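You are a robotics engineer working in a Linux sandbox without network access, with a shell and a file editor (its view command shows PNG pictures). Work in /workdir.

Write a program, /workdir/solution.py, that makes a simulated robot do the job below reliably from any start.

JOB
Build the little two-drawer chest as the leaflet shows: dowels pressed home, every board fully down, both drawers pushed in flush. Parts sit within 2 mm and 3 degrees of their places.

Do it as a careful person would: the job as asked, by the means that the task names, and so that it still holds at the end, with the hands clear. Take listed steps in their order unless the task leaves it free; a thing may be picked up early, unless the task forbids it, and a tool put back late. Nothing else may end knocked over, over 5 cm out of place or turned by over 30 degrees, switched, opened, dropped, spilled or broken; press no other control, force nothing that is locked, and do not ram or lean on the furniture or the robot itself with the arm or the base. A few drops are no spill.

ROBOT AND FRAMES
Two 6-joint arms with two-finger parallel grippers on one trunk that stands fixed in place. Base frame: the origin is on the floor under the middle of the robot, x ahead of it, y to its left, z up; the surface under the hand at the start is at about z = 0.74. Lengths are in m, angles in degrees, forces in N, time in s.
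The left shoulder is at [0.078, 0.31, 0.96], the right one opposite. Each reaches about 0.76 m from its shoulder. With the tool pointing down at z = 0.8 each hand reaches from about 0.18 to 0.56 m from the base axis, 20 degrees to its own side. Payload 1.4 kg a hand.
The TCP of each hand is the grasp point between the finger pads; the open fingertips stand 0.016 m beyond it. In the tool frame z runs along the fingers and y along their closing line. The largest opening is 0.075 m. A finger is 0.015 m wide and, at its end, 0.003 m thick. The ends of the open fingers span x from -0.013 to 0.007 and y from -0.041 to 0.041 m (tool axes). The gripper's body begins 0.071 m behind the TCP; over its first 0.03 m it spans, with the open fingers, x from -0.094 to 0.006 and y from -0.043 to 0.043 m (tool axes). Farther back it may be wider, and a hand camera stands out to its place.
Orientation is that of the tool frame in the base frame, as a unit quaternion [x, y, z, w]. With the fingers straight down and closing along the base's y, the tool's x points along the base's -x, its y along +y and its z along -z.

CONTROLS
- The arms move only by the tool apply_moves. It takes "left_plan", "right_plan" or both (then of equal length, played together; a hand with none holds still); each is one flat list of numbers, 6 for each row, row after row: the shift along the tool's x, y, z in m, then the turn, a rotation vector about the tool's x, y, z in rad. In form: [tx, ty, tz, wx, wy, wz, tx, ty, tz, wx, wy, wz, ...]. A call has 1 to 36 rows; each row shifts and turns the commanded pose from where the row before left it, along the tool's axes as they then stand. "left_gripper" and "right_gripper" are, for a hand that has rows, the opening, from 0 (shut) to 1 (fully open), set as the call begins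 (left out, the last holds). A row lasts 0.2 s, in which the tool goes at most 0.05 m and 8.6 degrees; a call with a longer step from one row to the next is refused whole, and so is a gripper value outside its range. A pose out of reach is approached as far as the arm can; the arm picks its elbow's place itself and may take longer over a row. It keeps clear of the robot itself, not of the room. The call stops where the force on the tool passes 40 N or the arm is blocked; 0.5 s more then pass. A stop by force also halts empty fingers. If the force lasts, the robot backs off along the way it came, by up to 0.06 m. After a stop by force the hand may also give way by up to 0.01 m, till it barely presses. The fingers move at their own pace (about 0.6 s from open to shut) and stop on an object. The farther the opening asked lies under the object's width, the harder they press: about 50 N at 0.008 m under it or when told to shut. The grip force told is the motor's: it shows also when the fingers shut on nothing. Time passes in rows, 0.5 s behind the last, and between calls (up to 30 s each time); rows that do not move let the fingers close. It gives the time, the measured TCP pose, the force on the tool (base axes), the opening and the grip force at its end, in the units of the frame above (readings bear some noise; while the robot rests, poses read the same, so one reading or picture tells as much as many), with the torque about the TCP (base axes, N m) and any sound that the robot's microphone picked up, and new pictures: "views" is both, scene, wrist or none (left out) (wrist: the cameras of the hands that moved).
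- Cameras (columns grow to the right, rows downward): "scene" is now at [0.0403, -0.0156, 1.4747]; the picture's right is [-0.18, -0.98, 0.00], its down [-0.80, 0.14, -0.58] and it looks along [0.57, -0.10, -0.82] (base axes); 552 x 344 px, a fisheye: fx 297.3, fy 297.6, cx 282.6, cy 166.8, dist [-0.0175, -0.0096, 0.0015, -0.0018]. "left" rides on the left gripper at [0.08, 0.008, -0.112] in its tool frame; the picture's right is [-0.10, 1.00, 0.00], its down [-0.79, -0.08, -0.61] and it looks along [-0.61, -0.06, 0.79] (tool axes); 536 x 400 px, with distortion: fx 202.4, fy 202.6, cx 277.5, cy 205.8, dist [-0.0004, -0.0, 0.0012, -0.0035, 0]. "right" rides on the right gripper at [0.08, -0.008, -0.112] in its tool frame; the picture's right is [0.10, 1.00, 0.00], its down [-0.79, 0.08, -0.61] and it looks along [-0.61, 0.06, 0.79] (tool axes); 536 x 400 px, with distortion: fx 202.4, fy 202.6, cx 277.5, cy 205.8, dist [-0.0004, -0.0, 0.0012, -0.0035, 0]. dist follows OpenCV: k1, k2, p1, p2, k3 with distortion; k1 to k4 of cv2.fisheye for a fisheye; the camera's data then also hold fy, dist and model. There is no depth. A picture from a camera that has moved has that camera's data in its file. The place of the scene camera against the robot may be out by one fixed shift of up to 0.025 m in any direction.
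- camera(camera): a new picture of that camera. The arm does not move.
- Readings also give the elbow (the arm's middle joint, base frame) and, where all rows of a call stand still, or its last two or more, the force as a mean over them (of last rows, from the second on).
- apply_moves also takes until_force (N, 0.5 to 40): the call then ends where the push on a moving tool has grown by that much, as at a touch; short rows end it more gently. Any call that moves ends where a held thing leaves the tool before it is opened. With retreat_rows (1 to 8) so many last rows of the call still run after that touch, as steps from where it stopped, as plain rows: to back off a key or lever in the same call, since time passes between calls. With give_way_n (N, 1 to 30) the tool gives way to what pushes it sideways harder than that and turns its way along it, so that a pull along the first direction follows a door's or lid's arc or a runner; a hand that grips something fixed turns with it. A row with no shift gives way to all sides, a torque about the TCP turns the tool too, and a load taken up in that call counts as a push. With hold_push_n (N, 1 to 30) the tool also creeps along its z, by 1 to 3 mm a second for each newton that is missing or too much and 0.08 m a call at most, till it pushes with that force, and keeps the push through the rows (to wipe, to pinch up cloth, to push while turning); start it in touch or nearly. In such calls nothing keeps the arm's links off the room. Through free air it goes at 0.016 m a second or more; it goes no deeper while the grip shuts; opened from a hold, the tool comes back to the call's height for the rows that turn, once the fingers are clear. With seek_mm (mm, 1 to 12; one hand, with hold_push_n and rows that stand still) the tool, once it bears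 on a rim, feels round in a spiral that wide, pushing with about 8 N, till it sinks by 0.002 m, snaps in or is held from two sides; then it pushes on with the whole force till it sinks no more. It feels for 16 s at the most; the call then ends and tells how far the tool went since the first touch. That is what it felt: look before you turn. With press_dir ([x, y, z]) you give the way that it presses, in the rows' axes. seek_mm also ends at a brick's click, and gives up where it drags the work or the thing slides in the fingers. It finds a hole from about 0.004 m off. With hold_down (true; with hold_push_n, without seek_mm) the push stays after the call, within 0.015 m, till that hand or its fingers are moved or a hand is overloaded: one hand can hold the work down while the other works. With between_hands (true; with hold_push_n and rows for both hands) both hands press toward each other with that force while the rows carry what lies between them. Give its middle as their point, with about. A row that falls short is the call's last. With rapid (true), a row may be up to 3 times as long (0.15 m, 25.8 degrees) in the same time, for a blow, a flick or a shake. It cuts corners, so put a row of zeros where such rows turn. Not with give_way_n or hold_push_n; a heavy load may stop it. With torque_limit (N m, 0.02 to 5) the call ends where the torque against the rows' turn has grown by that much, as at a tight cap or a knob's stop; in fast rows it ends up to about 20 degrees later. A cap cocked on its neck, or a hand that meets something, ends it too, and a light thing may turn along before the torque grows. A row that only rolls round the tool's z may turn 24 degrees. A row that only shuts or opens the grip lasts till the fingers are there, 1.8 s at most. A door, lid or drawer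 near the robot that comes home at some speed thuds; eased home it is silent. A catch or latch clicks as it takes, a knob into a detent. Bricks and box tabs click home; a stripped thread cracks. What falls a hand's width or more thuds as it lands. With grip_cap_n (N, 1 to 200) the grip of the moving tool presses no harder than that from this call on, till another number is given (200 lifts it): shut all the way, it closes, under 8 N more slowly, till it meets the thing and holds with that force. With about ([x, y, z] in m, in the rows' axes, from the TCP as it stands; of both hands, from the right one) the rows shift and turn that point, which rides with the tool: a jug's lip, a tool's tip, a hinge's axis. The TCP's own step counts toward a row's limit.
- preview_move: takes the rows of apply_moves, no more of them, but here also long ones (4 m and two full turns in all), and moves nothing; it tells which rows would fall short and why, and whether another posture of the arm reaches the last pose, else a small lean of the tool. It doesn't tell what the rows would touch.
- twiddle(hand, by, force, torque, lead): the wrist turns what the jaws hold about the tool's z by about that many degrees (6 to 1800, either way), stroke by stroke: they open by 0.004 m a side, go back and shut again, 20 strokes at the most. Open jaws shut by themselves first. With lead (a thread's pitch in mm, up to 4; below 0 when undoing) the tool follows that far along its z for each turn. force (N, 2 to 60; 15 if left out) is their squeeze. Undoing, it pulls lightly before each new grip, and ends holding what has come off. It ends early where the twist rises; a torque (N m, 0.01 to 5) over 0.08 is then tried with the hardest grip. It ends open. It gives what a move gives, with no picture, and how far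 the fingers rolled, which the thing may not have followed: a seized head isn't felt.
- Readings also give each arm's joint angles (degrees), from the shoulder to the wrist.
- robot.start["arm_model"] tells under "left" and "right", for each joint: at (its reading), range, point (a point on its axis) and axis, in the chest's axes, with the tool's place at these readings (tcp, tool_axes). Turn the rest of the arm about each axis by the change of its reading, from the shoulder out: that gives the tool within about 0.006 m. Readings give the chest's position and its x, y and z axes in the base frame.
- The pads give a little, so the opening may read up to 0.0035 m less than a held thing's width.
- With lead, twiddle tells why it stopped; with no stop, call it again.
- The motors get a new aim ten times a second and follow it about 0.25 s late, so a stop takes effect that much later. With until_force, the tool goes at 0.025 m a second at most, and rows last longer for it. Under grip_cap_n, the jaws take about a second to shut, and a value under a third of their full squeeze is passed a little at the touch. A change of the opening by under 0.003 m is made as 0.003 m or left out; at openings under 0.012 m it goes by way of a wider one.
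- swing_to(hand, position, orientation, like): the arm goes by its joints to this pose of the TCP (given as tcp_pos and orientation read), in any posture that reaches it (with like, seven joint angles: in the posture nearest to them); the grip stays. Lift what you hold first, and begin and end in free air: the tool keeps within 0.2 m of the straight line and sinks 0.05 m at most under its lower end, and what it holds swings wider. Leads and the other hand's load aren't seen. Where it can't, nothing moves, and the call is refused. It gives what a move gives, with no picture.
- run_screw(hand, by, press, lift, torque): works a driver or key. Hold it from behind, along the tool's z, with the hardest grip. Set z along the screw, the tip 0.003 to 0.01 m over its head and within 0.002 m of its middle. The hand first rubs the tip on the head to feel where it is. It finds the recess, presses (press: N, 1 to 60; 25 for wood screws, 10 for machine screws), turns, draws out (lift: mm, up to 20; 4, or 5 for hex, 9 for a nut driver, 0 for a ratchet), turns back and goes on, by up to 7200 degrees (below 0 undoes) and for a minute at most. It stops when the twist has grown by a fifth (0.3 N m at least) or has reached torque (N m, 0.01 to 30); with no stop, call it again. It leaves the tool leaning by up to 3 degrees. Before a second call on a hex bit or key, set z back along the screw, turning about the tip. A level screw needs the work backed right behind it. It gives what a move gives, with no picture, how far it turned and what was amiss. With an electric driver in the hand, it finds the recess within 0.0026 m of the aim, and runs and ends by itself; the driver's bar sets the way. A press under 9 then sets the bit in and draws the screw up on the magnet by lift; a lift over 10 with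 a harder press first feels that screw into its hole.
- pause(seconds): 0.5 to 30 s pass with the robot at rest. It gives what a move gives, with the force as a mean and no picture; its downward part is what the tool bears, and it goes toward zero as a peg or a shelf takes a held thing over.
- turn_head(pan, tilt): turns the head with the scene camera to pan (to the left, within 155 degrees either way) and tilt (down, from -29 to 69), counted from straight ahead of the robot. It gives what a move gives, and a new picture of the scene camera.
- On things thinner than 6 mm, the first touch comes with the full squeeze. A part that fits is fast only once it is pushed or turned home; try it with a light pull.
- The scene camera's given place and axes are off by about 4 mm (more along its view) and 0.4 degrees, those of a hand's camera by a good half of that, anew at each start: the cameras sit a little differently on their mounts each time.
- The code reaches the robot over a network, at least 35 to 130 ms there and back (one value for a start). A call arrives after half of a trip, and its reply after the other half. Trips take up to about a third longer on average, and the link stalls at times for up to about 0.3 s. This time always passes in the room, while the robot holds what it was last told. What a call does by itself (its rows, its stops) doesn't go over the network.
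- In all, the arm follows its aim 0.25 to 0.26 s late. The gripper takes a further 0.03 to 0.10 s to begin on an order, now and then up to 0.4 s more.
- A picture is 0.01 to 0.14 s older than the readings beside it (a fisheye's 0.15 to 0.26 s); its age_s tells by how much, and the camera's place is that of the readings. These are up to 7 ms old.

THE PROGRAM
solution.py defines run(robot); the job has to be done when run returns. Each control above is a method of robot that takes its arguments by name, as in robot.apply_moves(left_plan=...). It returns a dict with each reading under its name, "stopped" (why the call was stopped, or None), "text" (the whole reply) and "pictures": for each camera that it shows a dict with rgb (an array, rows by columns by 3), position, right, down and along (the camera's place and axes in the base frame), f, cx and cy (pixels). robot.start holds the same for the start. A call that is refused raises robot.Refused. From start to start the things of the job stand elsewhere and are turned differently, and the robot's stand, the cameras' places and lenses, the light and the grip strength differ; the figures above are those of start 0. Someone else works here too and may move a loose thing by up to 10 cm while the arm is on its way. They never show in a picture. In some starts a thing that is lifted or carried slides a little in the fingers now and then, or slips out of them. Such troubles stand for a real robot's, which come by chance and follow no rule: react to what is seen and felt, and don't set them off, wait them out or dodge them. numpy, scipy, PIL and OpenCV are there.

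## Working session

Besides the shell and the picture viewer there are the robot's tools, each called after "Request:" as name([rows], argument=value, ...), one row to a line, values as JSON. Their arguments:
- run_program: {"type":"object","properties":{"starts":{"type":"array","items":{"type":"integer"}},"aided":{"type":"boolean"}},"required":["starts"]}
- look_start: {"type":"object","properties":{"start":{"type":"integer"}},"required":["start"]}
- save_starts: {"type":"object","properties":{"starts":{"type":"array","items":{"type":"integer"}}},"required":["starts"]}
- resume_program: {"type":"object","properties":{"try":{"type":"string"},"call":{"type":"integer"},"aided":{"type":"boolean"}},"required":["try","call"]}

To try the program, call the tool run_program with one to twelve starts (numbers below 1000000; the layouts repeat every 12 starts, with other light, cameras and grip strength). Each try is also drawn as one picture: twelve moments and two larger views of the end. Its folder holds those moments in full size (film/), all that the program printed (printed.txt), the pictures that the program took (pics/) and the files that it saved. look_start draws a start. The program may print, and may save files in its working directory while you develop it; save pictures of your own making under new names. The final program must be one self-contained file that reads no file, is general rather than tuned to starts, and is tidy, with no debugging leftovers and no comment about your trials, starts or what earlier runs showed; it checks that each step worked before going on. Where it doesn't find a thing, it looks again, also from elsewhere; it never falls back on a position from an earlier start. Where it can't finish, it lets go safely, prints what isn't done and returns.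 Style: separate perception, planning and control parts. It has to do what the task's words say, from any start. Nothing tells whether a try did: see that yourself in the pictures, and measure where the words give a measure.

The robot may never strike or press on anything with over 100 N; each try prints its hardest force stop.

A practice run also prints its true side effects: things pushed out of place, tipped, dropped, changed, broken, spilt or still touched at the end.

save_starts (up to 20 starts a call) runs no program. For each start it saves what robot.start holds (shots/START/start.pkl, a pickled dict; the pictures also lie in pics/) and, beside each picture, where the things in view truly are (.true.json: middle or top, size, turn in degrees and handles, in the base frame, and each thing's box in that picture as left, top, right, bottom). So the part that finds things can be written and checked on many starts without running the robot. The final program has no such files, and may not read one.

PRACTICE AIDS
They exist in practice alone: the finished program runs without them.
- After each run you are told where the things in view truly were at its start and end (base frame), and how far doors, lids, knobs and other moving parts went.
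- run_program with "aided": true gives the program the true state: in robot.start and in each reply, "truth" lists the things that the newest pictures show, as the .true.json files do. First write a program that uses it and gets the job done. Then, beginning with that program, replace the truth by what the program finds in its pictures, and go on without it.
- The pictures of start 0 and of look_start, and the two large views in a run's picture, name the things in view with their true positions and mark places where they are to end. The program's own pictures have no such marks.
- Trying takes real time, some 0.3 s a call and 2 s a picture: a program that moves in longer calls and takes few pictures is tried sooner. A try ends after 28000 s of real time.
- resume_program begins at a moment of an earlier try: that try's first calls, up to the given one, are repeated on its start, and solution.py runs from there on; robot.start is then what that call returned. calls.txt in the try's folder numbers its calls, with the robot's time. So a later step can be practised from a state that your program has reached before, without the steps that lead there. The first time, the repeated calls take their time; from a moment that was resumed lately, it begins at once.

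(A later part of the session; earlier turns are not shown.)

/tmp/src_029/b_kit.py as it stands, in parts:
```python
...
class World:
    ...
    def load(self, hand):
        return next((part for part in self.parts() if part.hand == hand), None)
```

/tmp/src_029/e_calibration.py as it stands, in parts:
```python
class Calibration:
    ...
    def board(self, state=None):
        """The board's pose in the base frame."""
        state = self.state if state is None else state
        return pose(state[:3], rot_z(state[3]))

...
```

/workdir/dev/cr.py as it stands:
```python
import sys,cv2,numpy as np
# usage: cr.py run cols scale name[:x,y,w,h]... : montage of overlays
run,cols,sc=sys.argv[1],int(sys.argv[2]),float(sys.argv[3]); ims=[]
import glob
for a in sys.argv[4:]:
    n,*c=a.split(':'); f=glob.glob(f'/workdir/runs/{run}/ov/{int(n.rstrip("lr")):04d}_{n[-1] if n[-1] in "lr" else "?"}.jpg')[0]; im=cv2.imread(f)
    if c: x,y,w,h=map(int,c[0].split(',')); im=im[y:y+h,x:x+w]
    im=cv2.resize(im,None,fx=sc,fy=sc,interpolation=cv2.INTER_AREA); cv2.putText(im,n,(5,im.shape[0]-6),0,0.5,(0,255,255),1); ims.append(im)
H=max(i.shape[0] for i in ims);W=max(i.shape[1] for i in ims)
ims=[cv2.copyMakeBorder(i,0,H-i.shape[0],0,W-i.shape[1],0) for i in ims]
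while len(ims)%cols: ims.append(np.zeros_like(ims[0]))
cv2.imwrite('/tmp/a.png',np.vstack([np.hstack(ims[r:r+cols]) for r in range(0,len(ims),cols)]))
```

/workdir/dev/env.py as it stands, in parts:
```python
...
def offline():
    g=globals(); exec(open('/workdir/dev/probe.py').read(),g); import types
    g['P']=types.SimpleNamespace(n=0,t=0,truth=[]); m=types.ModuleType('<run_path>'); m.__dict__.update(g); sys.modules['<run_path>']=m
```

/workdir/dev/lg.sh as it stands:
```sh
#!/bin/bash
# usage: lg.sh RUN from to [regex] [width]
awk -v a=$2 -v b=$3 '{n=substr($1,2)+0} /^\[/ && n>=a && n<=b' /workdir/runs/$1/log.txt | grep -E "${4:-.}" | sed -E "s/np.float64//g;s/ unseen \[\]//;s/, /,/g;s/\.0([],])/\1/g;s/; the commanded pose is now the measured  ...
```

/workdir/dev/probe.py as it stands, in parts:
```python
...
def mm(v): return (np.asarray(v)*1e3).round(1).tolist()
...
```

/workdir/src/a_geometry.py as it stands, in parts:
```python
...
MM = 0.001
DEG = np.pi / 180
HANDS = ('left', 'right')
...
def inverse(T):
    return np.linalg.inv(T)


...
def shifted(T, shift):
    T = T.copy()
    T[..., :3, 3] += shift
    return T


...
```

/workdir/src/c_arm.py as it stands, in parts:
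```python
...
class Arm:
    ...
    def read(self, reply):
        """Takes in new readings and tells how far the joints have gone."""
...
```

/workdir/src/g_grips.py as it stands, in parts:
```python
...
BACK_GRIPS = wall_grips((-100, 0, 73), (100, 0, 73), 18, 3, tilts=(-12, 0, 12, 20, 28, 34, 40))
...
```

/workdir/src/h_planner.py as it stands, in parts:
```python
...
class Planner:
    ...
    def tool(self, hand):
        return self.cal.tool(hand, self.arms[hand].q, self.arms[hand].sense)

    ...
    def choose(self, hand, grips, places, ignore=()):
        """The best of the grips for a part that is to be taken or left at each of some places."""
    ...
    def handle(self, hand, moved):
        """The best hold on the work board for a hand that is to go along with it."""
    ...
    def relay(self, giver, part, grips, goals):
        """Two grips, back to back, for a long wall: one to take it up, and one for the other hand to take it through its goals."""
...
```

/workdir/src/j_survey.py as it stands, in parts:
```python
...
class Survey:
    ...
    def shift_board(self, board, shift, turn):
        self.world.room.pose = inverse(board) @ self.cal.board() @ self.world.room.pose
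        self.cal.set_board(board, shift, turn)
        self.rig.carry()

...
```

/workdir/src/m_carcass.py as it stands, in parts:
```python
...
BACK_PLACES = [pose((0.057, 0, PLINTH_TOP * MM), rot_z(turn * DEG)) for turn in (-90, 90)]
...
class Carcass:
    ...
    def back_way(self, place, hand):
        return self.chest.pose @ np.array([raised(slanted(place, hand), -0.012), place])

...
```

View /tmp/a.png

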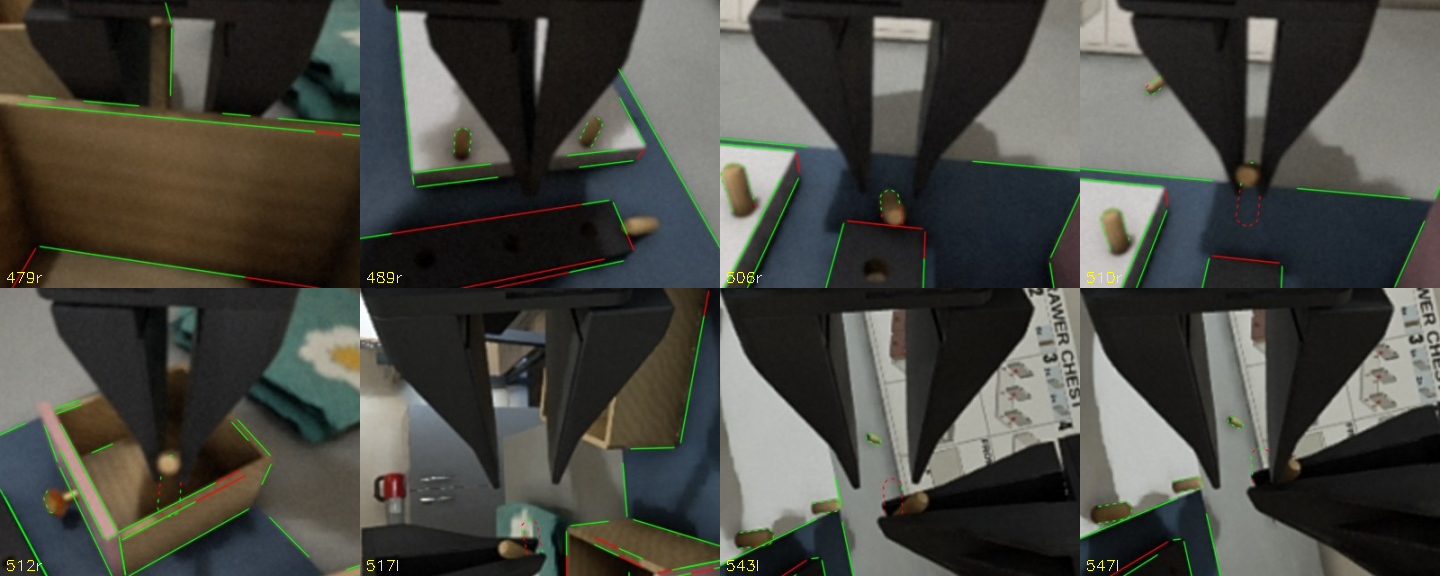

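```bash
cd /workdir; grep -n "dowels \[" runs/030_start97/log.txt | cut -c1-420 | head -4; grep "== slid\|== pick\|== nudge" runs/030_start97/log.txt | cut -c1-150| head -12; python3 dev/cr.py 030_start97 3 0.5 419r 472r 477r 2>&1 | tail -1; cat src/j_survey.py
```

```text
67:[96 218s] dowels [([301.8, -82.4, -5.0], [302.0, -81.0, -5.0]), ([-4.5, -81.1, 3.9], [2.0, -32.0, 4.0]), ([-122.0, -149.3, 4.2], [-121.0, -150.0, 4.0]), ([-55.4, -207.1, 4.0], [-55.0, -208.0, 4.0]), ([-114.5, -210.7, 4.2], [-114.0, -211.0, 4.0]), ([-47.4, -338.3, 3.8], [-55.0, -208.0, 4.0])]
175:[268 548s] dowels [([301.2, -82.8, -4.8], [302.0, -81.0, -5.0]), ([-55.5, -207.2, 3.9], [44.0, -127.0, 21.0]), ([-47.4, -338.3, 3.8], [44.0, -127.0, 21.0]), ([-1.6, -83.6, 3.7], [-2.0, -83.0, 4.0]), ([1.1, -31.3, 3.8], [2.0, -32.0, 4.0])]
316:[489 967s] dowels [([301.4, -82.2, -4.8], [302.0, -81.0, -5.0]), ([128.9, -177.4, 3.9], [131.0, -179.0, 10.0])]
[54 119s] == slid [417.0, 106.4] [423.4, 106.0] ([420.0, 100.0, 749.0], [0.0, 0.0, 0.0])
[78 159s] == slid [405.0, 106.4] [398.6, 107.4] ([396.0, 101.0, 749.0], [0.0, 0.0, 0.0])
[96 218s] == pick [-4.5, -81.1, 3.9] [2.0, -32.0, 4.0] left -0.4 True known 6 empty 6
[117 259s] == pick [-115.1, -210.7, 4.2] [-114.0, -211.0, 4.0] right -1.0 True known 5 empty 6
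[138 300s] == pick [-131.6, -90.9, 43.8] [-131.0, -92.0, 44.0] left -0.2 False known 5 empty 6
[197 409s] == pick [-122.6, -149.0, 4.0] [-2.0, -83.0, 4.0] left -3.0 True known 4 empty 5
[219 456s] == pick [-128.6, -59.4, 44.0] [-128.0, -60.0, 44.0] left -0.2 False known 4 empty 5
[268 548s] == pick [1.1, -31.3, 3.8] [2.0, -32.0, 4.0] left -0.6 True known 5 empty 4
[292 594s] == pick [-131.1, -90.1, 43.9] [-130.0, -90.0, 44.0] right -0.2 False known 5 empty 4
[336 686s] == pick [-2.2, -83.1, 4.1] [-2.0, -83.0, 4.0] right -1.0 True known 4 empty 3
[355 725s] == pick [-131.9, -60.9, 44.0] [-131.0, -62.0, 44.0] right -0.2 False known 4 empty 3
[420 844s] == pick [-55.3, -207.0, 4.2] [-55.0, -208.0, 4.0] right -0.6 False known 3 empty 3
IndexError: list index out of range


# ======================================================================================
# The job: finding the board and the loose parts
# ======================================================================================

BOARD_LEVEL = 0.749
DRAWER_AREA = (-0.185, 0.3, -0.37, 0.37)
DOWEL_AREA = (-0.2, 0.42, -0.42, 0.42)
# Tool places (x, y toward the hand's side, z) and attitudes (swing, tilt, roll) for the first pictures.
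FIRST_VIEWS = [(-0.03, 0.1, 0.2, 0, 15, 0), (0, 0.06, 0.17, 0, 25, 50), (-0.02, 0.12, 0.16, 0, 20, -50),
               (-0.05, 0.08, 0.15, 30, 25, 0), (-0.03, 0.12, 0.16, -25, 25, 0)]


class Survey:
    """Finds out where the board, the hands and the loose parts are."""

    def __init__(self, rig):
        self.rig, self.world, self.cal, self.plan = rig, rig.world, rig.cal, rig.plan

    def begin(self):
        self.rig.follow({hand: np.linspace(self.rig.arms[hand].q, parked(hand), 8)[1:] for hand in HANDS}, 0.04)
        self.overview()
        for hand in HANDS:
            self.calibrate(hand)

    def scene(self):
        """A scene picture that is fitted to the board, and the board's pose as this camera has it."""
        for pan, tilt in ((6, 55), (0, 50), (18, 58), (-10, 60)):
            picture = Picture(self.rig.call('turn_head', pan=pan, tilt=tilt)['pictures']['scene'])
            rough = find_board(picture, BOARD_LEVEL)
            if rough is not None:
                self.world.room = self.world.room or make_room(rough[0, 3])
                picture.pose, picture.cov = inverse(rough) @ picture.given, spread(15, 15, 15, 0.8, 0.8, 0.8)
                known = [part for part in self.world.parts() if not part.lost and not part.hand]
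                picture.blockers = [self.world.room]
                refine([picture], known, [], picture.blockers)
                if picture.sound:
                    board = picture.given @ inverse(picture.pose)
                    return picture, pose([*board[:2, 3], BOARD_LEVEL], rot_z(heading(board)))
        raise Trouble('the work board is not in sight')

    def overview(self):
        """Places the board and the drawers by the scene camera."""
        picture, board = self.scene()
        self.cal.set_board(board, 15 * MM, 1.2 * DEG)
        self.add_drawers(picture)

    def relocate(self):
        """Finds the parts that are no longer where they were: from near by, or else over the whole board."""
        self.rig.park(*HANDS)
        for part in self.world.lost():
            if part not in self.world.drawers:
                self.look_for(part)
        self.rig.park(*HANDS)
        picture = self.scene()[0]
        self.world.drawers = [drawer for drawer in self.world.drawers if drawer not in self.world.lost()]
        self.add_drawers(picture)
        for part in self.world.lost():
            if not self.recognise(picture, part, 0.5):
                raise Trouble(f'the {part.name} is nowhere to be seen')

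    def look_for(self, part):
        """Looks from well above at the place that a lost part was taken from, and at the one where it was last."""
        for place in (part.taken_from, part.pose):
            part.pose, points = place, apply(place, part.shell(0.03))
            part.doubt(4 * RESTING)
            picture = self.look_at(points, np.ones(len(points)), floor=0.14)
            if not part.lost or picture and picture.sound and self.recognise(picture, part, 0.65):
                return

    def recognise(self, picture, part, share):
        """Tries a lost part in a picture at all places to which it may have gone or leant, and tells if it was found."""
        places = [shifted(part.pose, (x, y, 0)) for x, y in itertools.product(np.arange(-0.1, 0.11, 0.025), repeat=2)]
        places += [part.pose @ pose((x, 0, 0), rot_x(lean * DEG)) for x in (0, -0.015, 0.015) for lean in (-10, 10, -22, 22)]
        place = track_down(picture, part, self.world.besides(part), places, spread(10, 10, 3, 2, 2, 8), share)
        if place is not None:
            part.pose, part.lost = place, False
            part.doubt(spread(3, 3, 3, 1, 1, 2))
        return place is not None

    def shift_board(self, board, shift, turn):
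        self.world.room.pose = inverse(board) @ self.cal.board() @ self.world.room.pose
        self.cal.set_board(board, shift, turn)
        self.rig.carry()

    def add_drawers(self, picture):
        masks = []
        for _ in range(4):
            picture.solids, picture.free = Solids(self.world.parts() + masks), None
            place = spot_drawer(picture, DRAWER_AREA) if len(self.world.drawers) < 2 else None
            if place is None:
                break
            drawer = make_drawer(place)
            drawer.doubt(spread(5, 5, 2, 1.5, 1.5, 4))
            (self.world.drawers if confirm(picture, drawer, self.world.parts()) else masks).append(drawer)
            drawer.rest(0)
            drawer.stir(2)

    def calibrate(self, hand):
        side = 1 if hand == 'left' else -1
        sound, offsets = 0, []
        for x, y, z, swing, tilt, roll in FIRST_VIEWS:
            place = np.array([x, side * y, z])
            outward = unit((place - apply(inverse(self.cal.board()), SHOULDER[hand])) * [1, 1, 0])
            R = tool_axes(np.arctan2(outward[1], outward[0]) - side * swing * DEG, tilt * DEG, roll * DEG)
            tools = np.array([pose(place - back * outward, R) for back in np.arange(0, 0.25, 0.01)])
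            reachable = joint_room(self.cal.joints(hand, tools)) > 3 * DEG
            if reachable.any():
                self.rig.travel(hand, tools[reachable.argmax()], FULL_OPENING)
                picture = self.rig.look(hand)[0][0]
                sound += picture.sound
                offsets.append(spot_fingers(picture, self.rig.arms[hand].width, self.cal.fingers[hand]))
        self.rig.park(hand)
        offsets = [offset for offset in offsets if offset is not None]
        if sound < 3 or not offsets:
            raise Trouble(f'the {hand} camera does not make out the board and the fingers')
        self.cal.fingers[hand] = self.cal.fingers[hand] @ step_pose(np.median(offsets, axis=0))

    def look_at(self, points, weights, floor=0.0):
        """Takes the picture that shows most of some weighted points, with the fingers over a floor; None if no hand can look there."""
        views = {hand: self.plan.view(hand, points, weights, floor) for hand in HANDS}
        hand = max(HANDS, key=lambda hand: views[hand][1])
        if views[hand][0] is None:
            return None
        self.rig.go(hand, views[hand][0])
        return self.rig.look(hand)[0][0]

    def watch(self, part, way):
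        """Posts the free hand where its camera shows the chest and a held part on its way there."""
        hand = other(part.hand)
        tool = self.plan.vantage(hand, part, way)[0]
        if tool is not None:
            self.rig.travel(hand, tool)
            self.rig.onlooker = hand
        self.rig.look(part.hand)

    def inspect(self, part):
        """Measures how a part stands on the chest, and tells if it was seen."""
        views = {hand: self.plan.vantage(hand, part) for hand in HANDS}
        hand = min(HANDS, key=lambda hand: views[hand][1])
        if views[hand][0] is None:
            raise Trouble(f'no hand can look at the {part.name}')
        self.rig.go(hand, views[hand][0])
        part.stir(0.5)
        return part in self.rig.look(hand)[1]

    def update_dowels(self, picture, area=DOWEL_AREA):
        """Strikes out the loose dowels that a picture does not show where it should, and enters the new ones."""
        if not picture.sound:
            return
        counts = picture.counts
        for dowel in self.world.loose_dowels():
            looked, found = counts.get(dowel, (0, 0))
            if looked >= 10 and found < 0.45 * looked:
                self.world.dowels.remove(dowel)
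        picture.solids, picture.free = Solids(self.world.parts() + picture.blockers[1:]), None
        for place in spot_dowels([picture], self.plan.things(), area):
            dowel = make_dowel(place)
            dowel.doubt(spread(1, 1, 3, 3, 3, 1) if stands(dowel) else spread(2, 2, 0.4, 2, 2, 8))
            if confirm(picture, dowel, self.world.parts()) and stands_out(picture, dowel):
                axis, eye = apply(dowel.pose, [[0, 0, z] for z in (-0.008, 0, 0.008)]), picture.pose[:3, 3]
                twice = self.world.dowels and np.isfinite(Solids(self.world.dowels).cast(eye, axis - eye)[0]).any()
                # Next to a drawer, wood counts as a dowel only if the drawer itself has been made out.
                walled = any(Solids([drawer]).distance(axis).min() < (0.002 if looked < 1.7 * found else 0.02)
                             for drawer, (looked, found) in counts.items() if drawer in self.world.drawers)
                fitted = Solids([self.world.chest.pegs()]).distance(axis + np.linspace(0, 0.03, 7)[:, None, None] * unit(eye - axis)).min() < 0.005
                if not (twice or walled or fitted) and Solids(self.world.parts()).distance(axis).max() > 0.002:
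                    self.world.dowels.append(dowel)

    def still_there(self, dowel):
        """Takes another look at a loose dowel, and strikes it out unless it shows."""
        points = apply(dowel.pose, dowel.shell()) + 0.002 * UP
        picture = self.look_at(points, np.ones(len(points)))
        if picture is not None and not stands_out(picture, dowel):
            self.world.dowels.remove(dowel)
        return dowel in self.world.dowels

    def find_dowels(self, wanted, near=None, views=12):
        """Looks round, first near the holder or a given point, until so many loose dowels are known."""
        points, open_ = resting_places(self.plan.things(), 0.008, DOWEL_AREA)
        points = points[open_]
        middle = np.c_[np.clip(points[:, 0], -0.12, 0.3), np.full(len(points), HOLDER_Y * MM)] if near is None else near[:2]
        weights = np.exp(-np.linalg.norm(points[:, :2] - middle, axis=1) / 0.05) * np.where(points[:, 2] > 0.03, 0.1, 1)
        for _ in range(views):
            if len(self.world.loose_dowels()) >= wanted:
                break
            some = self.plan.random.choice(len(points), 700, p=weights / weights.sum())
            picture = self.look_at(points[some], np.ones(len(some)))
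            if picture is None:
                weights[some] *= 0.1
            else:
                weights *= 1.02 - np.minimum(1, 1.5 * sight(picture, points)[1])
                self.update_dowels(picture)
```

View /workdir/runs/030_start97/film.png

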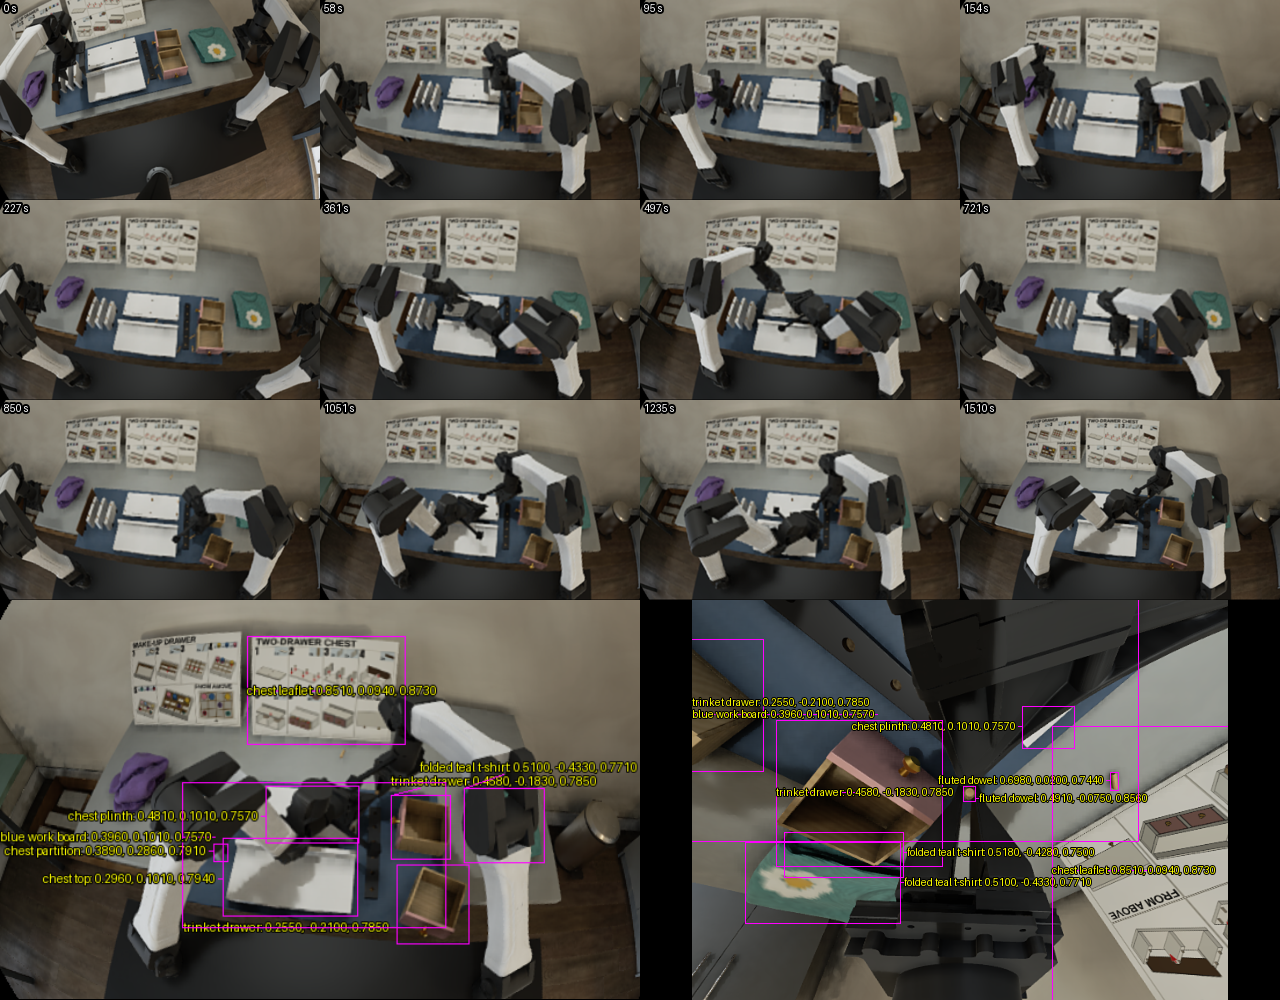

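```bash
cd /workdir; cat src/m_carcass.py; dev/lg.sh 030_start100 840 900 '==|TROUBLE|DESYNC|next_stop|!' 200 | head -30; echo; dev/lg.sh 030_start107 700 740 '.' 200 | head -50
```

```text
# ======================================================================================
# The job: partition, sides, back and top
# ======================================================================================

# Places on the chest are given in its frame.
BACK_PLACES = [pose((0.057, 0, PLINTH_TOP * MM), rot_z(turn * DEG)) for turn in (-90, 90)]
TOP_PLACE = pose((0, 0, (PLINTH_TOP + 75) * MM))
BACK_FEET = np.array([[-0.1245, 0, 0], [0.1245, 0, 0]])
SEATED = spread(0.5, 0.5, 2, 0.6, 1, 0.25)
FAR_SIDE = {'left': -1, 'right': 1}
# Where each board can be pressed down, in its own frame.
UPRIGHT_SPOTS = [(x, 0, 0.075) for x in (-0.02, 0.008)]
BACK_SPOTS = [(x, 0, 0.073) for x in (-0.07, 0.07)]
TOP_SPOTS = [(-0.006, y, 0.015) for y in (-0.11, 0, 0.11)]


def slanted(place, hand, slide=-8.5, far=(5, 4), near=(7, 17)):
    """A pose of the back at the top of the grooves; unless told otherwise, the one from which a hand feeds it in.

    In millimetres: how far it has slid toward the end that is far from the hand, and how far
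    the foot of each end is behind its groove and above the sides.
    """
    side = FAR_SIDE[hand]
    (x, z), (twist, tip) = np.add(far, near) / 2, side * np.subtract(far, near) / 249
    return pose(place[:3, 3] + np.array([x, side * slide, 75 + z]) * MM, rot_z(-twist) @ rot_x(tip) @ place[:3, :3])


class Carcass:
    """Puts up the boards of the chest."""

    def __init__(self, bench):
        self.bench, self.survey, self.rig, self.world, self.plan = bench, bench.survey, bench.rig, bench.world, bench.plan
        self.chest = self.world.chest

    def stand(self, upright):
        """Stands the partition or a side on its two dowels."""
        place = pose(np.array([0, UPRIGHTS[upright.name][2], PLINTH_TOP]) * MM)
        if not upright.hand and not upright.base:
            stages = [self.world.top.pose @ pose((-0.01, y, 0.015), rot_z(turn * DEG))
                      for y in (-0.06, -0.03, 0, 0.03, 0.06) for turn in range(-135, 136, 15)]
            self.bench.fetch(upright, UPRIGHT_GRIPS, [self.chest.pose @ raised(place, 0.012)], stages=stages)
        if upright.hand:
            self.mount(upright, place, 0.019)
        self.approve(upright, place, UPRIGHT_SPOTS)

    def fit_back(self):
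        """Slides the back down the grooves of the sides."""
        back = self.world.back
        if not back.hand and not back.base:
            self.take_back(back)
        if back.hand:
            self.thread(back, max(BACK_PLACES, key=lambda place: self.plan.ease(
                back.hand, self.back_way(place, back.hand) @ inverse(back.grip), 0.01).sum()))
        self.approve(back, max(BACK_PLACES, key=lambda place: place[:3, 0] @ back.pose[:3, 0]), BACK_SPOTS, 0.07)

    def back_way(self, place, hand):
        return self.chest.pose @ np.array([raised(slanted(place, hand), -0.012), place])

    def take_back(self, back):
        """Takes up the back with the hand that is to fit it, or with the other one, which passes it on."""
        direct = best_of([self.plan.choose(hand, BACK_GRIPS, [back.pose, *self.back_way(place, hand)], [back])
                          for place in BACK_PLACES for hand in HANDS])
        first, last = self.plan.relay('left', back, BACK_GRIPS, self.back_way(BACK_PLACES[0], 'right'))
        if last and first.score / 3 + last.score - 0.5 > direct.score:
            self.bench.take(back, first)
            self.bench.pass_on(back, last)
        elif direct:
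            self.bench.take(back, direct)
        else:
            raise Trouble('no hand can bring the back to its place')

    def lower(self, part, place, height, step):
        """Aims a held part at a height over its place, and tells how much higher it has stayed."""
        self.rig.glide(part.hand, self.chest.pose @ raised(place, height) @ inverse(part.grip), step)
        return part.pose[2, 3] - place[2, 3] - height

    def thread(self, back, place):
        """Feeds the held back into the grooves and lowers it; if that fails, lifts it out again."""
        hand = back.hand
        self.bench.bring(back, self.chest.pose @ raised(slanted(place, hand), 0.012))
        self.survey.watch(back, [self.chest.pose @ place])
        try:
            self.feed_in(back, place)
            for height in (0.045, 0.025, 0.008):
                if self.lower(back, place, height, 0.004) > 0.006:
                    break
            self.rig.press(hand, 8, rows=20)
        except Trouble:
            self.rig.relax(hand)
            self.bench.lift(back)
            raise
        self.leave(back, place, 0.075)

    def feed_in(self, back, place):
        """Sweeps the back's far end along its side until it slips into the groove, then the near end over the other one."""
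        hand, side = back.hand, FAR_SIDE[back.hand]
        near, far = sorted(BACK_FEET, key=lambda foot: side * apply(place, foot)[1])

        def sweep(offsets, foot, force=(0, 0, 0), step=0.003):
            self.rig.glide(hand, self.chest.pose @ slanted(place, hand, *offsets) @ inverse(back.grip), step,
                           force=self.chest.pose[:3, :3] @ force, point=apply(back.grip, foot))
            return side * apply(inverse(self.chest.pose), back.pose[:3, 3])[1]

        self.bench.hover(back, self.chest, slanted(place, hand), far, within=0.001)
        sweep((-8.5, (5, -9), (7, 4)), far)
        sweep((-3, (5, -9), (7, 4)), far, (0, side * 0.7, 0))
        if not any(sweep((slide, (-2, -9), (7, 4)), far, (-1, 0, 0), 0.001) > -0.0022 for slide in (-2, -2, -2)):
            raise Trouble('the back has not found the first groove')
        self.rig.relax(hand)
        sweep((0.5, (0, -10), (5, 4)), near)
        sweep((1, (0, -14), (5, -1.5)), near, (0, side * 0.7, 0))
        for behind in (-3, -3, 3):
            sweep((0.5, (0, -15), (behind, -2)), near, (0.4 * behind, 0, 0), 0.001)
            sweep((0, (0, -16), (0, -5)), near)
            if apply(back.pose, near)[2] < place[2, 3] + 0.0715:
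                break
        self.rig.relax(hand)
        self.lower(back, place, 0.06, 0.003)
        self.chest.stir(1)
        self.bench.check_hold(back)
        if apply(back.pose, BACK_FEET)[:, 2].max() > place[2, 3] + 0.07:
            raise Trouble('the back has not found its grooves')

    def cap(self):
        """Puts the top on the six pins."""
        top = self.world.top
        if not top.hand and not top.base:
            self.bench.fetch(top, TOP_GRIPS, [self.chest.pose @ raised(TOP_PLACE, height) for height in (0.012, 0)])
        if top.hand:
            self.mount(top, TOP_PLACE, 0.0097)
        self.approve(top, TOP_PLACE, TOP_SPOTS)

    def mount(self, part, place, pegs):
        """Lowers a held board onto pegs that stand out so far, and presses it down."""
        hand = part.hand
        self.bench.bring(part, self.chest.pose @ raised(place, pegs + 0.02))
        self.survey.watch(part, [self.chest.pose @ place])
        for _ in range(3):
            self.bench.hover(part, self.chest, raised(place, pegs + 0.0025))
            if self.lower(part, place, pegs - 0.008, 0.002) < 0.0035:
                self.rig.press(hand, 12, rows=20)
                return self.leave(part, place, pegs)
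            self.rig.relax(hand)
            self.rig.rise(hand, 0.008)
            self.chest.stir(0.7)
            self.bench.check_hold(part)
        raise Trouble(f'the {part.name} has not found its pegs')

    def leave(self, part, place, guided):
        """Lets go of a board that is guided over so long a way to its place, and looks at it."""
        hand = part.hand
        self.rig.relax(hand)
        self.rig.release(hand, self.rig.arms[hand].width + 0.012)
        part.base, part.pose = self.chest, self.chest.pose @ raised(place, np.clip(part.pose[2, 3] - place[2, 3], 0, guided))
        part.doubt(SEATED)
        self.rig.rise(hand, 0.04)
        self.rig.look(hand)

    def misfit(self, part, place):
        """Measures how far a mounted board is from being fully down; infinite if it is beside its place."""
        if not any(self.survey.inspect(part) for _ in range(3)):
            part.base, part.lost = None, True
            raise Trouble(f'the {part.name} does not show on the chest')
        corners = part.shell(1.0)
        off = apply(inverse(self.chest.pose) @ part.pose, corners) - apply(place, corners)
        return off[:, 2].max() if np.abs(off[:, :2]).max() < 0.004 else np.inf

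    def approve(self, part, place, spots, guided=0.007):
        """Counts a mounted board as part of the chest once it is fully down, and presses on it where it is high.

        If that does not help, it is to be taken up again.
        """
        for attempt in range(6):
            misfit = self.misfit(part, place)
            if misfit < 0.0016:
                return self.chest.join(part, place)
            if attempt in (1, 2, 3) and misfit < guided:
                self.bench.push_down(max(apply(part.pose, spots), key=lambda spot: spot[2]), 25)
                part.pose = self.chest.pose @ place
                part.doubt(SEATED)
        part.base = None
        raise Trouble(f'the {part.name} is not fully down')
854 == misfit left side -0.2 ([0.6,128.6,16.7],[0.6,-0.1,-0.1]) ([85.5,127.1,59],0,0) chest ([86.3,-0.4,0.2],[0.1,-0.2,0.4]) ([86.1,-0,8],0,0)
854 == join left side ([0.6,128.6,16.7],[0.6,-0.1,-0.1]) ([85.5,127.1,59],0,0) ([86.3,-0.4,0.2],[0.1,-0.2,0.4]) ([86.1,-0,8],0,0)
854 next_stop [350,198] [398,199.2] [(-0.0),(-0.6)]
854 next_stop [350,198] [398,199.2] [(-0.0),(-0.6)]
885 == slid [398,199.2] [401.3,201.7] ([407,198,749],[0,0,2])
885 next_stop [350,198] False [(-0.0),(-3.6)]
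885 TROUBLE no hand can bring the back to its place
885 == recover 
887 TROUBLE no hand can bring the back to its place
887 == recover 
889 TROUBLE no hand can bring the back to its place
889 == recover 
891 TROUBLE no hand can bring the back to its place
891 == recover 
893 TROUBLE no hand can bring the back to its place
893 == recover 
895 TROUBLE no hand can bring the back to its place
895 == recover 
897 TROUBLE no hand can bring the back to its place

701 fingers l 26.6 26.4 tip [79.3,126.8,70.7]
703 look l [(192,202),(142,147)]
703 vantage l left side 0.8 [49.8,292.1,185.2]
703 vantage r left side 0.7 [-77.2,61.8,161.6]
706 look r [(217,225)]
706 == misfit left side -0.2 ([0,127.9,16.6],[0.1,-0.2,0.3]) ([85,127,59],0,0) chest ([85.5,-0.3,0.2],[-0.1,0.1,-0.1]) ([85,-1,8],0,0)
706 == join left side ([0,127.9,16.6],[0.1,-0.2,0.3]) ([85,127,59],0,0) ([85.5,-0.3,0.2],[-0.1,0.1,-0.1]) ([85,-1,8],0,0)
706 checkpoint stand_uprights
706 next_stop [362.9,-50.5] False [(-0.0),(-1.3)]
706 == take back ([0.2,322.5,0.3],[-0.2,0.2,0.3]) ([1,322,37],90,0) left -1.8 [-65.8,0,70.7] [ 0.21  0.   -0.98]
708 wary l [-55.8,345.2,127.4]
709 look l [(135,146)]
711 look l [(162,164)]
712 settle l [0.5,-0.7,-1.1]
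713 look l [(153,158)]
714 settle l [0.6,-0.6,-1.7]
715 look l [(128,137)]
716 fingers l 0.0 2.2 tip [-62.4,322.2,53.3]
718 look l [(151,153)] ('held',(13,13),[-50.4,-0,80.4],[-0.2,0,-0.98])
718 == pass_on back right -3.2 [72.8,-0,67.3] [-0.64  0.   -0.77]
720 look l [(166,169)] ('held',(12,11),[-49.8,-0.4,80.5],[-0.21,0,-0.98])
721   ! {'right hand out of reach,approached as far as the arm can': 'row 30 (row 30: the arm would meet the other arm; short by 0.013 m and 2.0 degrees)'}
721 TROUBLE right hand out of reach,approached as far as the arm can
721 == recover 
726 TROUBLE the left hand does not reach
726 == recover 
729 TROUBLE the left hand does not reach
729 == recover 
732 TROUBLE the left hand does not reach
732 == recover 
734 TROUBLE the left hand does not reach
734 == recover 
736 TROUBLE the left hand does not reach
736 == recover 
738 TROUBLE the left hand does not reach
738 Traceback (most recent call last):
```

```bash
cd /workdir; cat dev/env.py; cat src/g_grips.py | sed -n 1,110p; dev/lg.sh 030_start100 1 700 'slid|next_stop' 200; dev/lg.sh 030_start100 854 885 'fingers|both' 200
```

```text
import glob as _g
for _f in sorted(_g.glob('/workdir/src/[a-z]_*.py'))+['/workdir/dev/dbg.py']: exec(compile(open(_f).read(),_f,'exec'))
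def offline():
    g=globals(); exec(open('/workdir/dev/probe.py').read(),g); import types
    g['P']=types.SimpleNamespace(n=0,t=0,truth=[]); m=types.ModuleType('<run_path>'); m.__dict__.update(g); sys.modules['<run_path>']=m


# ======================================================================================
# Planning: ways to hold the parts
# ======================================================================================

TIP_CORNERS = np.array([[FINGER_FRONT, 0, 16], [FINGER[0, 1], 0, 16]]) * MM
TIP_MIDDLE = TIP_CORNERS.mean(axis=0)
FLIP = pose(R=rot_x(np.pi))
DOWEL_END = np.array([0, 0, 0.015])
PAD_DEPTH = 0.0033
NUDGE = 0.025
FINGER_TAPER = 11.3 * DEG
# For each tilt of the hand, the middle and the half length of the pad's stretch that meets a lying dowel.
PAD_CHORD = np.array([(-28, -8, 8), (-15, -2.9, 8.6), (0, -1.7, 7.6), (15, 0.4, 6.3), (30, 3.8, 3.8), (45, 6, 3.3)])


class Grips:
    """Tool poses in some part's frame, with their merits, the hand's opening and the width to be held."""

    def __init__(self, opening, options, width=0.0):
        self.opening, self.options, self.width = opening, options, width
        self.tools = np.reshape([tool for tool, _ in options], (-1, 4, 4))
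        self.merits = np.array([merit for _, merit in options])

    def __add__(self, more):
        return Grips(self.opening, self.options + more.options, self.width)

    def only(self, wanted):
        return Grips(self.opening, list(itertools.compress(self.options, wanted)), self.width)


def tips_at(point, R, x, opening=0.0):
    """The tool pose with this x of the fingertips over a point and their lowest corner level with it."""
    over = R @ [x, 0, TIP]
    lowest = (TIP_CORNERS @ R[2]).min() - abs(R[2, 1]) * (opening / 2 + FINGER[0, 2] * MM)
    return pose(point - np.r_[over[:2], lowest], R)


def axial_grip(lean, overlap):
    """Pose in the tool frame of a dowel that is held by so much of its length, with its z pointing out."""
    R = rot_y(lean)
    pad = TIP_MIDDLE - [0.002, 0, 0.007]
    return pose(pad + R[:, 2] * (((TIP_CORNERS - pad) @ R[:, 2]).max() + DOWEL_END[2] - overlap), R)


def spun(T, count=24):
    """A pose turned about its own z by equal steps."""
    return np.array([T @ pose(R=rot_z(a)) for a in np.linspace(0, 2 * np.pi, count, endpoint=False)])


def stands(dowel):
    return abs(dowel.pose[2, 2]) > 0.8


def standing_grips(point, overlap, leans):
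    """Ways to hold a dowel by its upper end while it stands with its middle at a point; the first lean is the best."""
    return Grips(0.02, [(tool, -abs(lean - leans[0]) / 5) for lean in leans
                        for tool in spun(pose(point) @ FLIP) @ inverse(axial_grip(lean * DEG, overlap))])


def free_end_grips(place):
    """Ways to take a lying dowel that leave one of its ends free."""
    middle, axis = place[:3, 3], place[:3, 2]
    turns = [(way, tilt, tool_axes(np.arctan2(way[1], way[0]), tilt * DEG)) for way in (axis, -axis) for tilt in (0, 8, 16)]
    return Grips(0.018, [(tips_at(middle + 0.0045 * way - [0, 0, PAD_DEPTH], R, FINGER_FRONT * MM), -abs(tilt - 5) / 20)
                         for way, tilt, R in turns])


def plumb(tool, grip, foot):
    """The tool pose near a given one at which the held dowel stands upright with its foot at a point."""
    axis = tool[:3, :3] @ grip[:3, 2]
    turn = np.cross(axis, [0, 0, -1])
    R = rot_about(turn / np.sinc(np.arccos(np.clip(-axis[2], -1, 1)) / np.pi)) @ tool[:3, :3]
    return pose(foot - R @ apply(grip, DOWEL_END), R)


def clamped(grip, lengthwise):
    """A dowel's pose in the tool frame once the shut fingers have drawn it in line, with z toward its free end."""
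    axis = np.array([0.0, 1, 0]) if lengthwise else unit(grip[:3, 2] * [1, 0, 1])
    middle = grip[:3, 3] * [1, 0, 1]
    axis = axis if axis @ (middle - TIP_MIDDLE + [0.002, 0, 0.004]) >= 0 else -axis
    across = np.array([1.0, 0, 0]) if lengthwise else np.array([axis[2], 0, -axis[0]])
    return pose(middle, np.c_[across, np.cross(axis, across), axis])


def squeeze_grip(dowel, settings):
    """Any closing of the fingers on a lying dowel: its tool poses, opening, tolerance and merit.

    The settings are the azimuth, tilt and lean of the hand, the dowel's offsets along and across
    the pads, and the spare opening.
    """
    azimuth, tilt, lean, along, across, spare = settings
    R = rot_z(azimuth) @ rot_x(lean) @ tool_axes(0, tilt)
    axis = np.abs(dowel.pose[:3, 2] @ rot_z(azimuth))
    skew = np.arctan2(axis[1], axis[0])
    opening = 0.008 * axis[0] + 0.029 * axis[1] + spare
    middle, half = (np.interp(tilt / DEG, PAD_CHORD[:, 0], PAD_CHORD[:, i]) * MM for i in (1, 2))
    point = dowel.pose[:3, 3] + rot_z(azimuth) @ [along, across, -PAD_DEPTH]
    tolerance = min(spare / 2 - abs(across) + 0.001, half - abs(along) + 0.001 + 0.008 * axis[0] ** 2)
    shallow = abs(np.sin(lean)) * (opening / 2 + 0.003 + 0.015 * axis[1])
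    merit = -np.interp(skew / DEG, [0, 25, 50, 70, 90], [0, 0.4, 2, 1.5, 0.2]) - abs(tilt) - (shallow / 0.0014) ** 2
    return [tips_at(point, R, middle, opening)], opening, tolerance, merit - abs(along) / 0.012


def nudge_stroke(dowel, azimuth, tilt, roll, aside):
    """The poses between which the straight edge of the shut fingers pushes a lying dowel."""
    R = tool_axes(azimuth, tilt, roll)
    way = unit(R[:, 0] * [1, 1, 0])
    start = dowel.pose[:3, 3] - way * (0.01 + 0.012 * abs(dowel.pose[:3, 2] @ way)) + aside * np.cross(UP, way)
24 next_stop [405,198] [423,198] [(-0.6),(-0.7)]
24 next_stop [405,198] [423,198] [(-0.6),(-0.7)]
61 == slid [423,198] [428.1,199] ([434,196,749],[0,0,2])
61 next_stop [405,198] False [(-0.8),(-0.7)]
681 next_stop [350,198] False [(-1.4),(-0.6)]
862 fingers l 0.0 28.4 tip [-41.7,185.5,6.9]
875 fingers r 0.0 30.0 tip [-65.6,-177.4,3.9]
876 both [[-48,186.4,22.3],[-74.3,-176.3,19.7]] {'left': [6,-1,-7],'right': [13,0,-3]}
877 both [[-58,188.5,21.9],[-85.4,-174.9,19.6]] {'left': [8,-2,-2],'right': [10,-1,-5]}
878 both [[-74.6,187.5,22.9],[-101.4,-175,19.7]] {'left': [8,1,-5],'right': [12,3,-2]}
879 both [[-71.4,188,22.6],[-98.5,-173.8,19.3]] {'left': [-3,-1,-2],'right': [-1,-2,-2]}
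880 fingers l 39.0 39.6 tip [-42.8,185.1,6.6]
881 fingers r 41.0 40.9 tip [-66.3,-178.4,3.5]
```

```bash
cd /workdir; sed -n 110,170p src/g_grips.py; cat > /tmp/t.py <<'EOF'
exec(open('/workdir/dev/env.py').read()); offline()
job=load('030_start100/stand_uprights'); pl=job.rig.plan; here=job.rig.cal.board(); print(mm(here[:3,3]))
for dx in (0,-20,-40,-60,-80):
  for dy in (0,-40,-80):
    place=shifted(here,np.array([dx,dy,0])*MM); cs=[pl.handle(h,inverse(here)@place) for h in HANDS]
    job.survey.shift_board(place,4*MM,DEG); c=job.carcass; back=job.world.back
    direct=[round(pl.choose(hand, BACK_GRIPS, [back.pose, *c.back_way(p, hand)], [back]).score,1) for p in BACK_PLACES for hand in HANDS]
    f,l=pl.relay('left', back, BACK_GRIPS, c.back_way(BACK_PLACES[0], 'right'))
    ret=[round(pl.handle(h,inverse(place)@job.origin).score,1) for h in HANDS]
    job.survey.shift_board(here,4*MM,DEG)
    print(dx,dy,[(round(c.score,1),c.tool is not None and mm(c.tool[:2,3])) for c in cs],'direct',direct,'relay',round(f.score,1),round(l.score,1),'return',ret)
EOF
python3 /tmp/t.py | sed 's/np.float64//g'
```

```text
    start = dowel.pose[:3, 3] - way * (0.01 + 0.012 * abs(dowel.pose[:3, 2] @ way)) + aside * np.cross(UP, way)
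    behind = 0.005 * np.sin(tilt) * R[:, 2] * [1, 1, 0]
    tool = tips_at(start + behind - [0, 0, 0.003], R, FINGER_FRONT * MM)
    return np.array([tool, shifted(tool, (NUDGE + 0.006) * way)])


def rake_stroke(dowel, azimuth, tilt, side):
    """The poses between which the shut fingers, laid flat over a lying dowel, drag it back.

    A dowel that lies across the stroke rolls toward the tips, so the stroke ends before it gets there.
    """
    R, outward = tool_axes(azimuth, tilt, side * 90 * DEG), rot_z(azimuth)[:, 0]
    skew = np.arccos(abs(dowel.pose[:3, 2] @ outward))
    crest = dowel.pose[:3, 3] + 0.0036 * UP + outward * (0.0016 + np.cos(skew) * min(0.013, 0.007 / np.sin(skew + 1e-6)))
    overhang = 0.0058 / np.cos(tilt + FINGER_TAPER)
    flat = [-0.002, -np.sign(R[2, 1]) * (FINGER[0, 2] * MM + FINGER_TAPER * overhang), TIP - overhang]
    tool = pose(crest - R @ flat, R)
    return np.array([tool, shifted(tool, -outward * (1.9 * (overhang - 0.004) + 0.014 * np.cos(skew) ** 4))])


def wall_grips(start, end, depth, width, tilts=(-24, -12, 0, 12, 20, 28, 36), leans=(0,), spacing=12.5):
    """Ways to take a wall from above, between two points of its upper edge, the middle being best; all lengths in millimetres."""
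    length = np.linalg.norm(np.subtract(end, start))
    start, end = np.array(start) * MM, np.array(end) * MM
    options = []
    for way, tilt, lean in itertools.product((end - start, start - end), tilts, leans):
        R = rot_z(np.arctan2(way[1], way[0])) @ rot_x(lean * DEG) @ tool_axes(0, tilt * DEG)
        for share in np.linspace(0, 1, 2 * int(length / spacing / 2) + 1):
            point = start + share * (end - start) - [0, 0, depth * MM]
            options.append((pose(point - R @ TIP_MIDDLE, R), -abs(tilt - 8) / 20 - abs(lean) / 2 - abs(share - 0.5) * length / 40))
    return Grips((width + 11) * MM, options, width * MM)


def touches(point, way, tilts=(0, 10, 20, 30)):
    """Ways to put the tips of the shut fingers to a point, for pushing along a direction."""
    turns = [tool_axes(azimuth * DEG, tilt * DEG, roll * DEG)
             for azimuth in range(-90, 91, 15) for tilt in tilts for roll in (-90, -45, 0, 45, 90)]
    return Grips(0.0, [(pose(point - R @ TIP_MIDDLE - way * np.abs(R[:, 0] @ way) * 0.006, R), 8 * (R[:, 2] @ way - 1)) for R in turns])


def front_touches(point):
    """Ways to lay the broad end of the shut fingers across a point of the chest's front."""
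    turns = [(tool_axes(0, tilt * DEG, roll * DEG), tilt) for tilt in (22, 28, 34, 40, 46) for roll in (-90, 90)]
    edges = [TIP_MIDDLE + [0, np.sign(R[0, 1]) * FINGER[0, 2] * MM, 0] for R, _ in turns]
    return Grips(0.0, [(pose(point - R @ edge, R), -abs(tilt - 30) / 20) for (R, tilt), edge in zip(turns, edges)])


UPRIGHT_GRIPS = wall_grips((-31, 0, 75), (19, 0, 75), 20, 15)
BACK_GRIPS = wall_grips((-100, 0, 73), (100, 0, 73), 18, 3, tilts=(-12, 0, 12, 20, 28, 34, 40))
TOP_GRIPS = wall_grips((61.5, -60, 40), (61.5, 60, 40), 20, 12)
FRONT_GRIPS = wall_grips((4, -25, 73), (4, 25, 73), 18, 8)
DRAWER_GRIPS = (FRONT_GRIPS + wall_grips((116.2, -25, 63), (116.2, 25, 63), 18, 5)
                + wall_grips((35, -52.6, 63), (85, -52.6, 63), 18, 5) + wall_grips((35, 52.6, 63), (85, 52.6, 63), 18, 5))
KNOB_GRIPS = wall_grips((-18, 0, 47), (-17, 0, 47), 11, 17, tilts=(28, 36, 44, 52))
# What each hand can take hold of to slide the work board: the dowel holder, and the pairs of clips.
HANDLES = {'right': [wall_grips((-105, HOLDER_Y, 11.3), (105, HOLDER_Y, 11.3), 8, 30, tilts=(0, 10, 20, 30), leans=(0, -7, 7))],
           'left': [wall_grips((side * x - 5, y, 16), (side * x + 5, y, 16), 7, 2 * half + 12, tilts=(0, 6, 12, 16, 20, 24), spacing=5)
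                    for y, x, half in RACKS for side in (-1, 1)]}
[429.1, 200.0, 749.7]
0 0 [((-0.0), [-41.7, 185.0]), ((-0.6), [-58.0, -178.0])] direct [-inf, -inf, -inf, -inf] relay -inf -inf return [(-0.0), (-0.6)]
0 -40 [((-0.0), [-41.7, 185.0]), ((-0.6), [-58.0, -178.0])] direct [-inf, -inf, -inf, -inf] relay -inf -inf return [(-0.0), (-0.6)]
0 -80 [((-0.0), [-41.7, 185.0]), ((-0.6), [-58.0, -178.0])] direct [-inf, -inf, -inf, -inf] relay -inf -inf return [(-0.0), (-0.6)]
-20 0 [((-0.0), [-41.7, 185.0]), ((-0.6), [-58.0, -178.0])] direct [-inf, -inf, -inf, -inf] relay -inf -inf return [(-0.0), (-0.6)]
-20 -40 [((-0.0), [-41.7, 185.0]), ((-0.6), [-58.0, -178.0])] direct [-inf, -inf, -inf, -inf] relay -inf -inf return [(-0.0), (-0.6)]
-20 -80 [((-0.0), [-41.7, 185.0]), ((-0.6), [-58.0, -178.0])] direct [-inf, -inf, -inf, -inf] relay -inf -inf return [(-0.0), (-0.6)]
-40 0 [((-0.0), [-41.7, 185.0]), ((-7.3), [-34.2, -178.0])] direct [(-3.4), -inf, -inf, -inf] relay -inf -inf return [(-0.0), (-0.6)]
-40 -40 [((-0.0), [-41.7, 185.0]), ((-9.2), [-31.7, -178.0])] direct [(-2.8), -inf, -inf, -inf] relay -inf -inf return [(-0.0), (-0.6)]
-40 -80 [((-0.0), [-41.7, 185.0]), ((-9.2), [-31.7, -178.0])] direct [(-2.8), -inf, -inf, -inf] relay -inf -inf return [(-0.0), (-0.6)]
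-60 0 [((-0.0), [-41.7, 185.0]), ((-14.3), [-8.0, -178.0])] direct [(-2.2), -inf, (-3.1), -inf] relay -inf -inf return [(-0.0), (-3.1)]
-60 -40 [((-0.0), [-41.7, 185.0]), ((-14.3), [-8.0, -178.0])] direct [(-2.2), -inf, (-2.5), -inf] relay -inf -inf return [(-0.0), (-3.3)]
-60 -80 [((-0.0), [-41.7, 185.0]), ((-14.3), [-8.0, -178.0])] direct [(-2.3), -inf, (-3.0), -inf] relay -inf -inf return [(-0.0), (-7.1)]
-80 0 [((-0.0), [38.3, 185.0]), ((-19.9), [-15.9, -178.0])] direct [(-1.4), -inf, (-1.7), -inf] relay -inf -inf return [(-0.0), (-9.2)]
-80 -40 [((-0.0), [38.3, 185.0]), ((-19.9), [-15.9, -178.0])] direct [(-1.7), -inf, (-1.6), -inf] relay -inf -inf return [(-0.0), (-12.6)]
-80 -80 [((-0.0), [38.3, 185.0]), ((-19.9), [-15.9, -178.0])] direct [(-1.9), -inf, (-2.3), -inf] relay -inf -inf return [(-0.0), (-14.3)]
```

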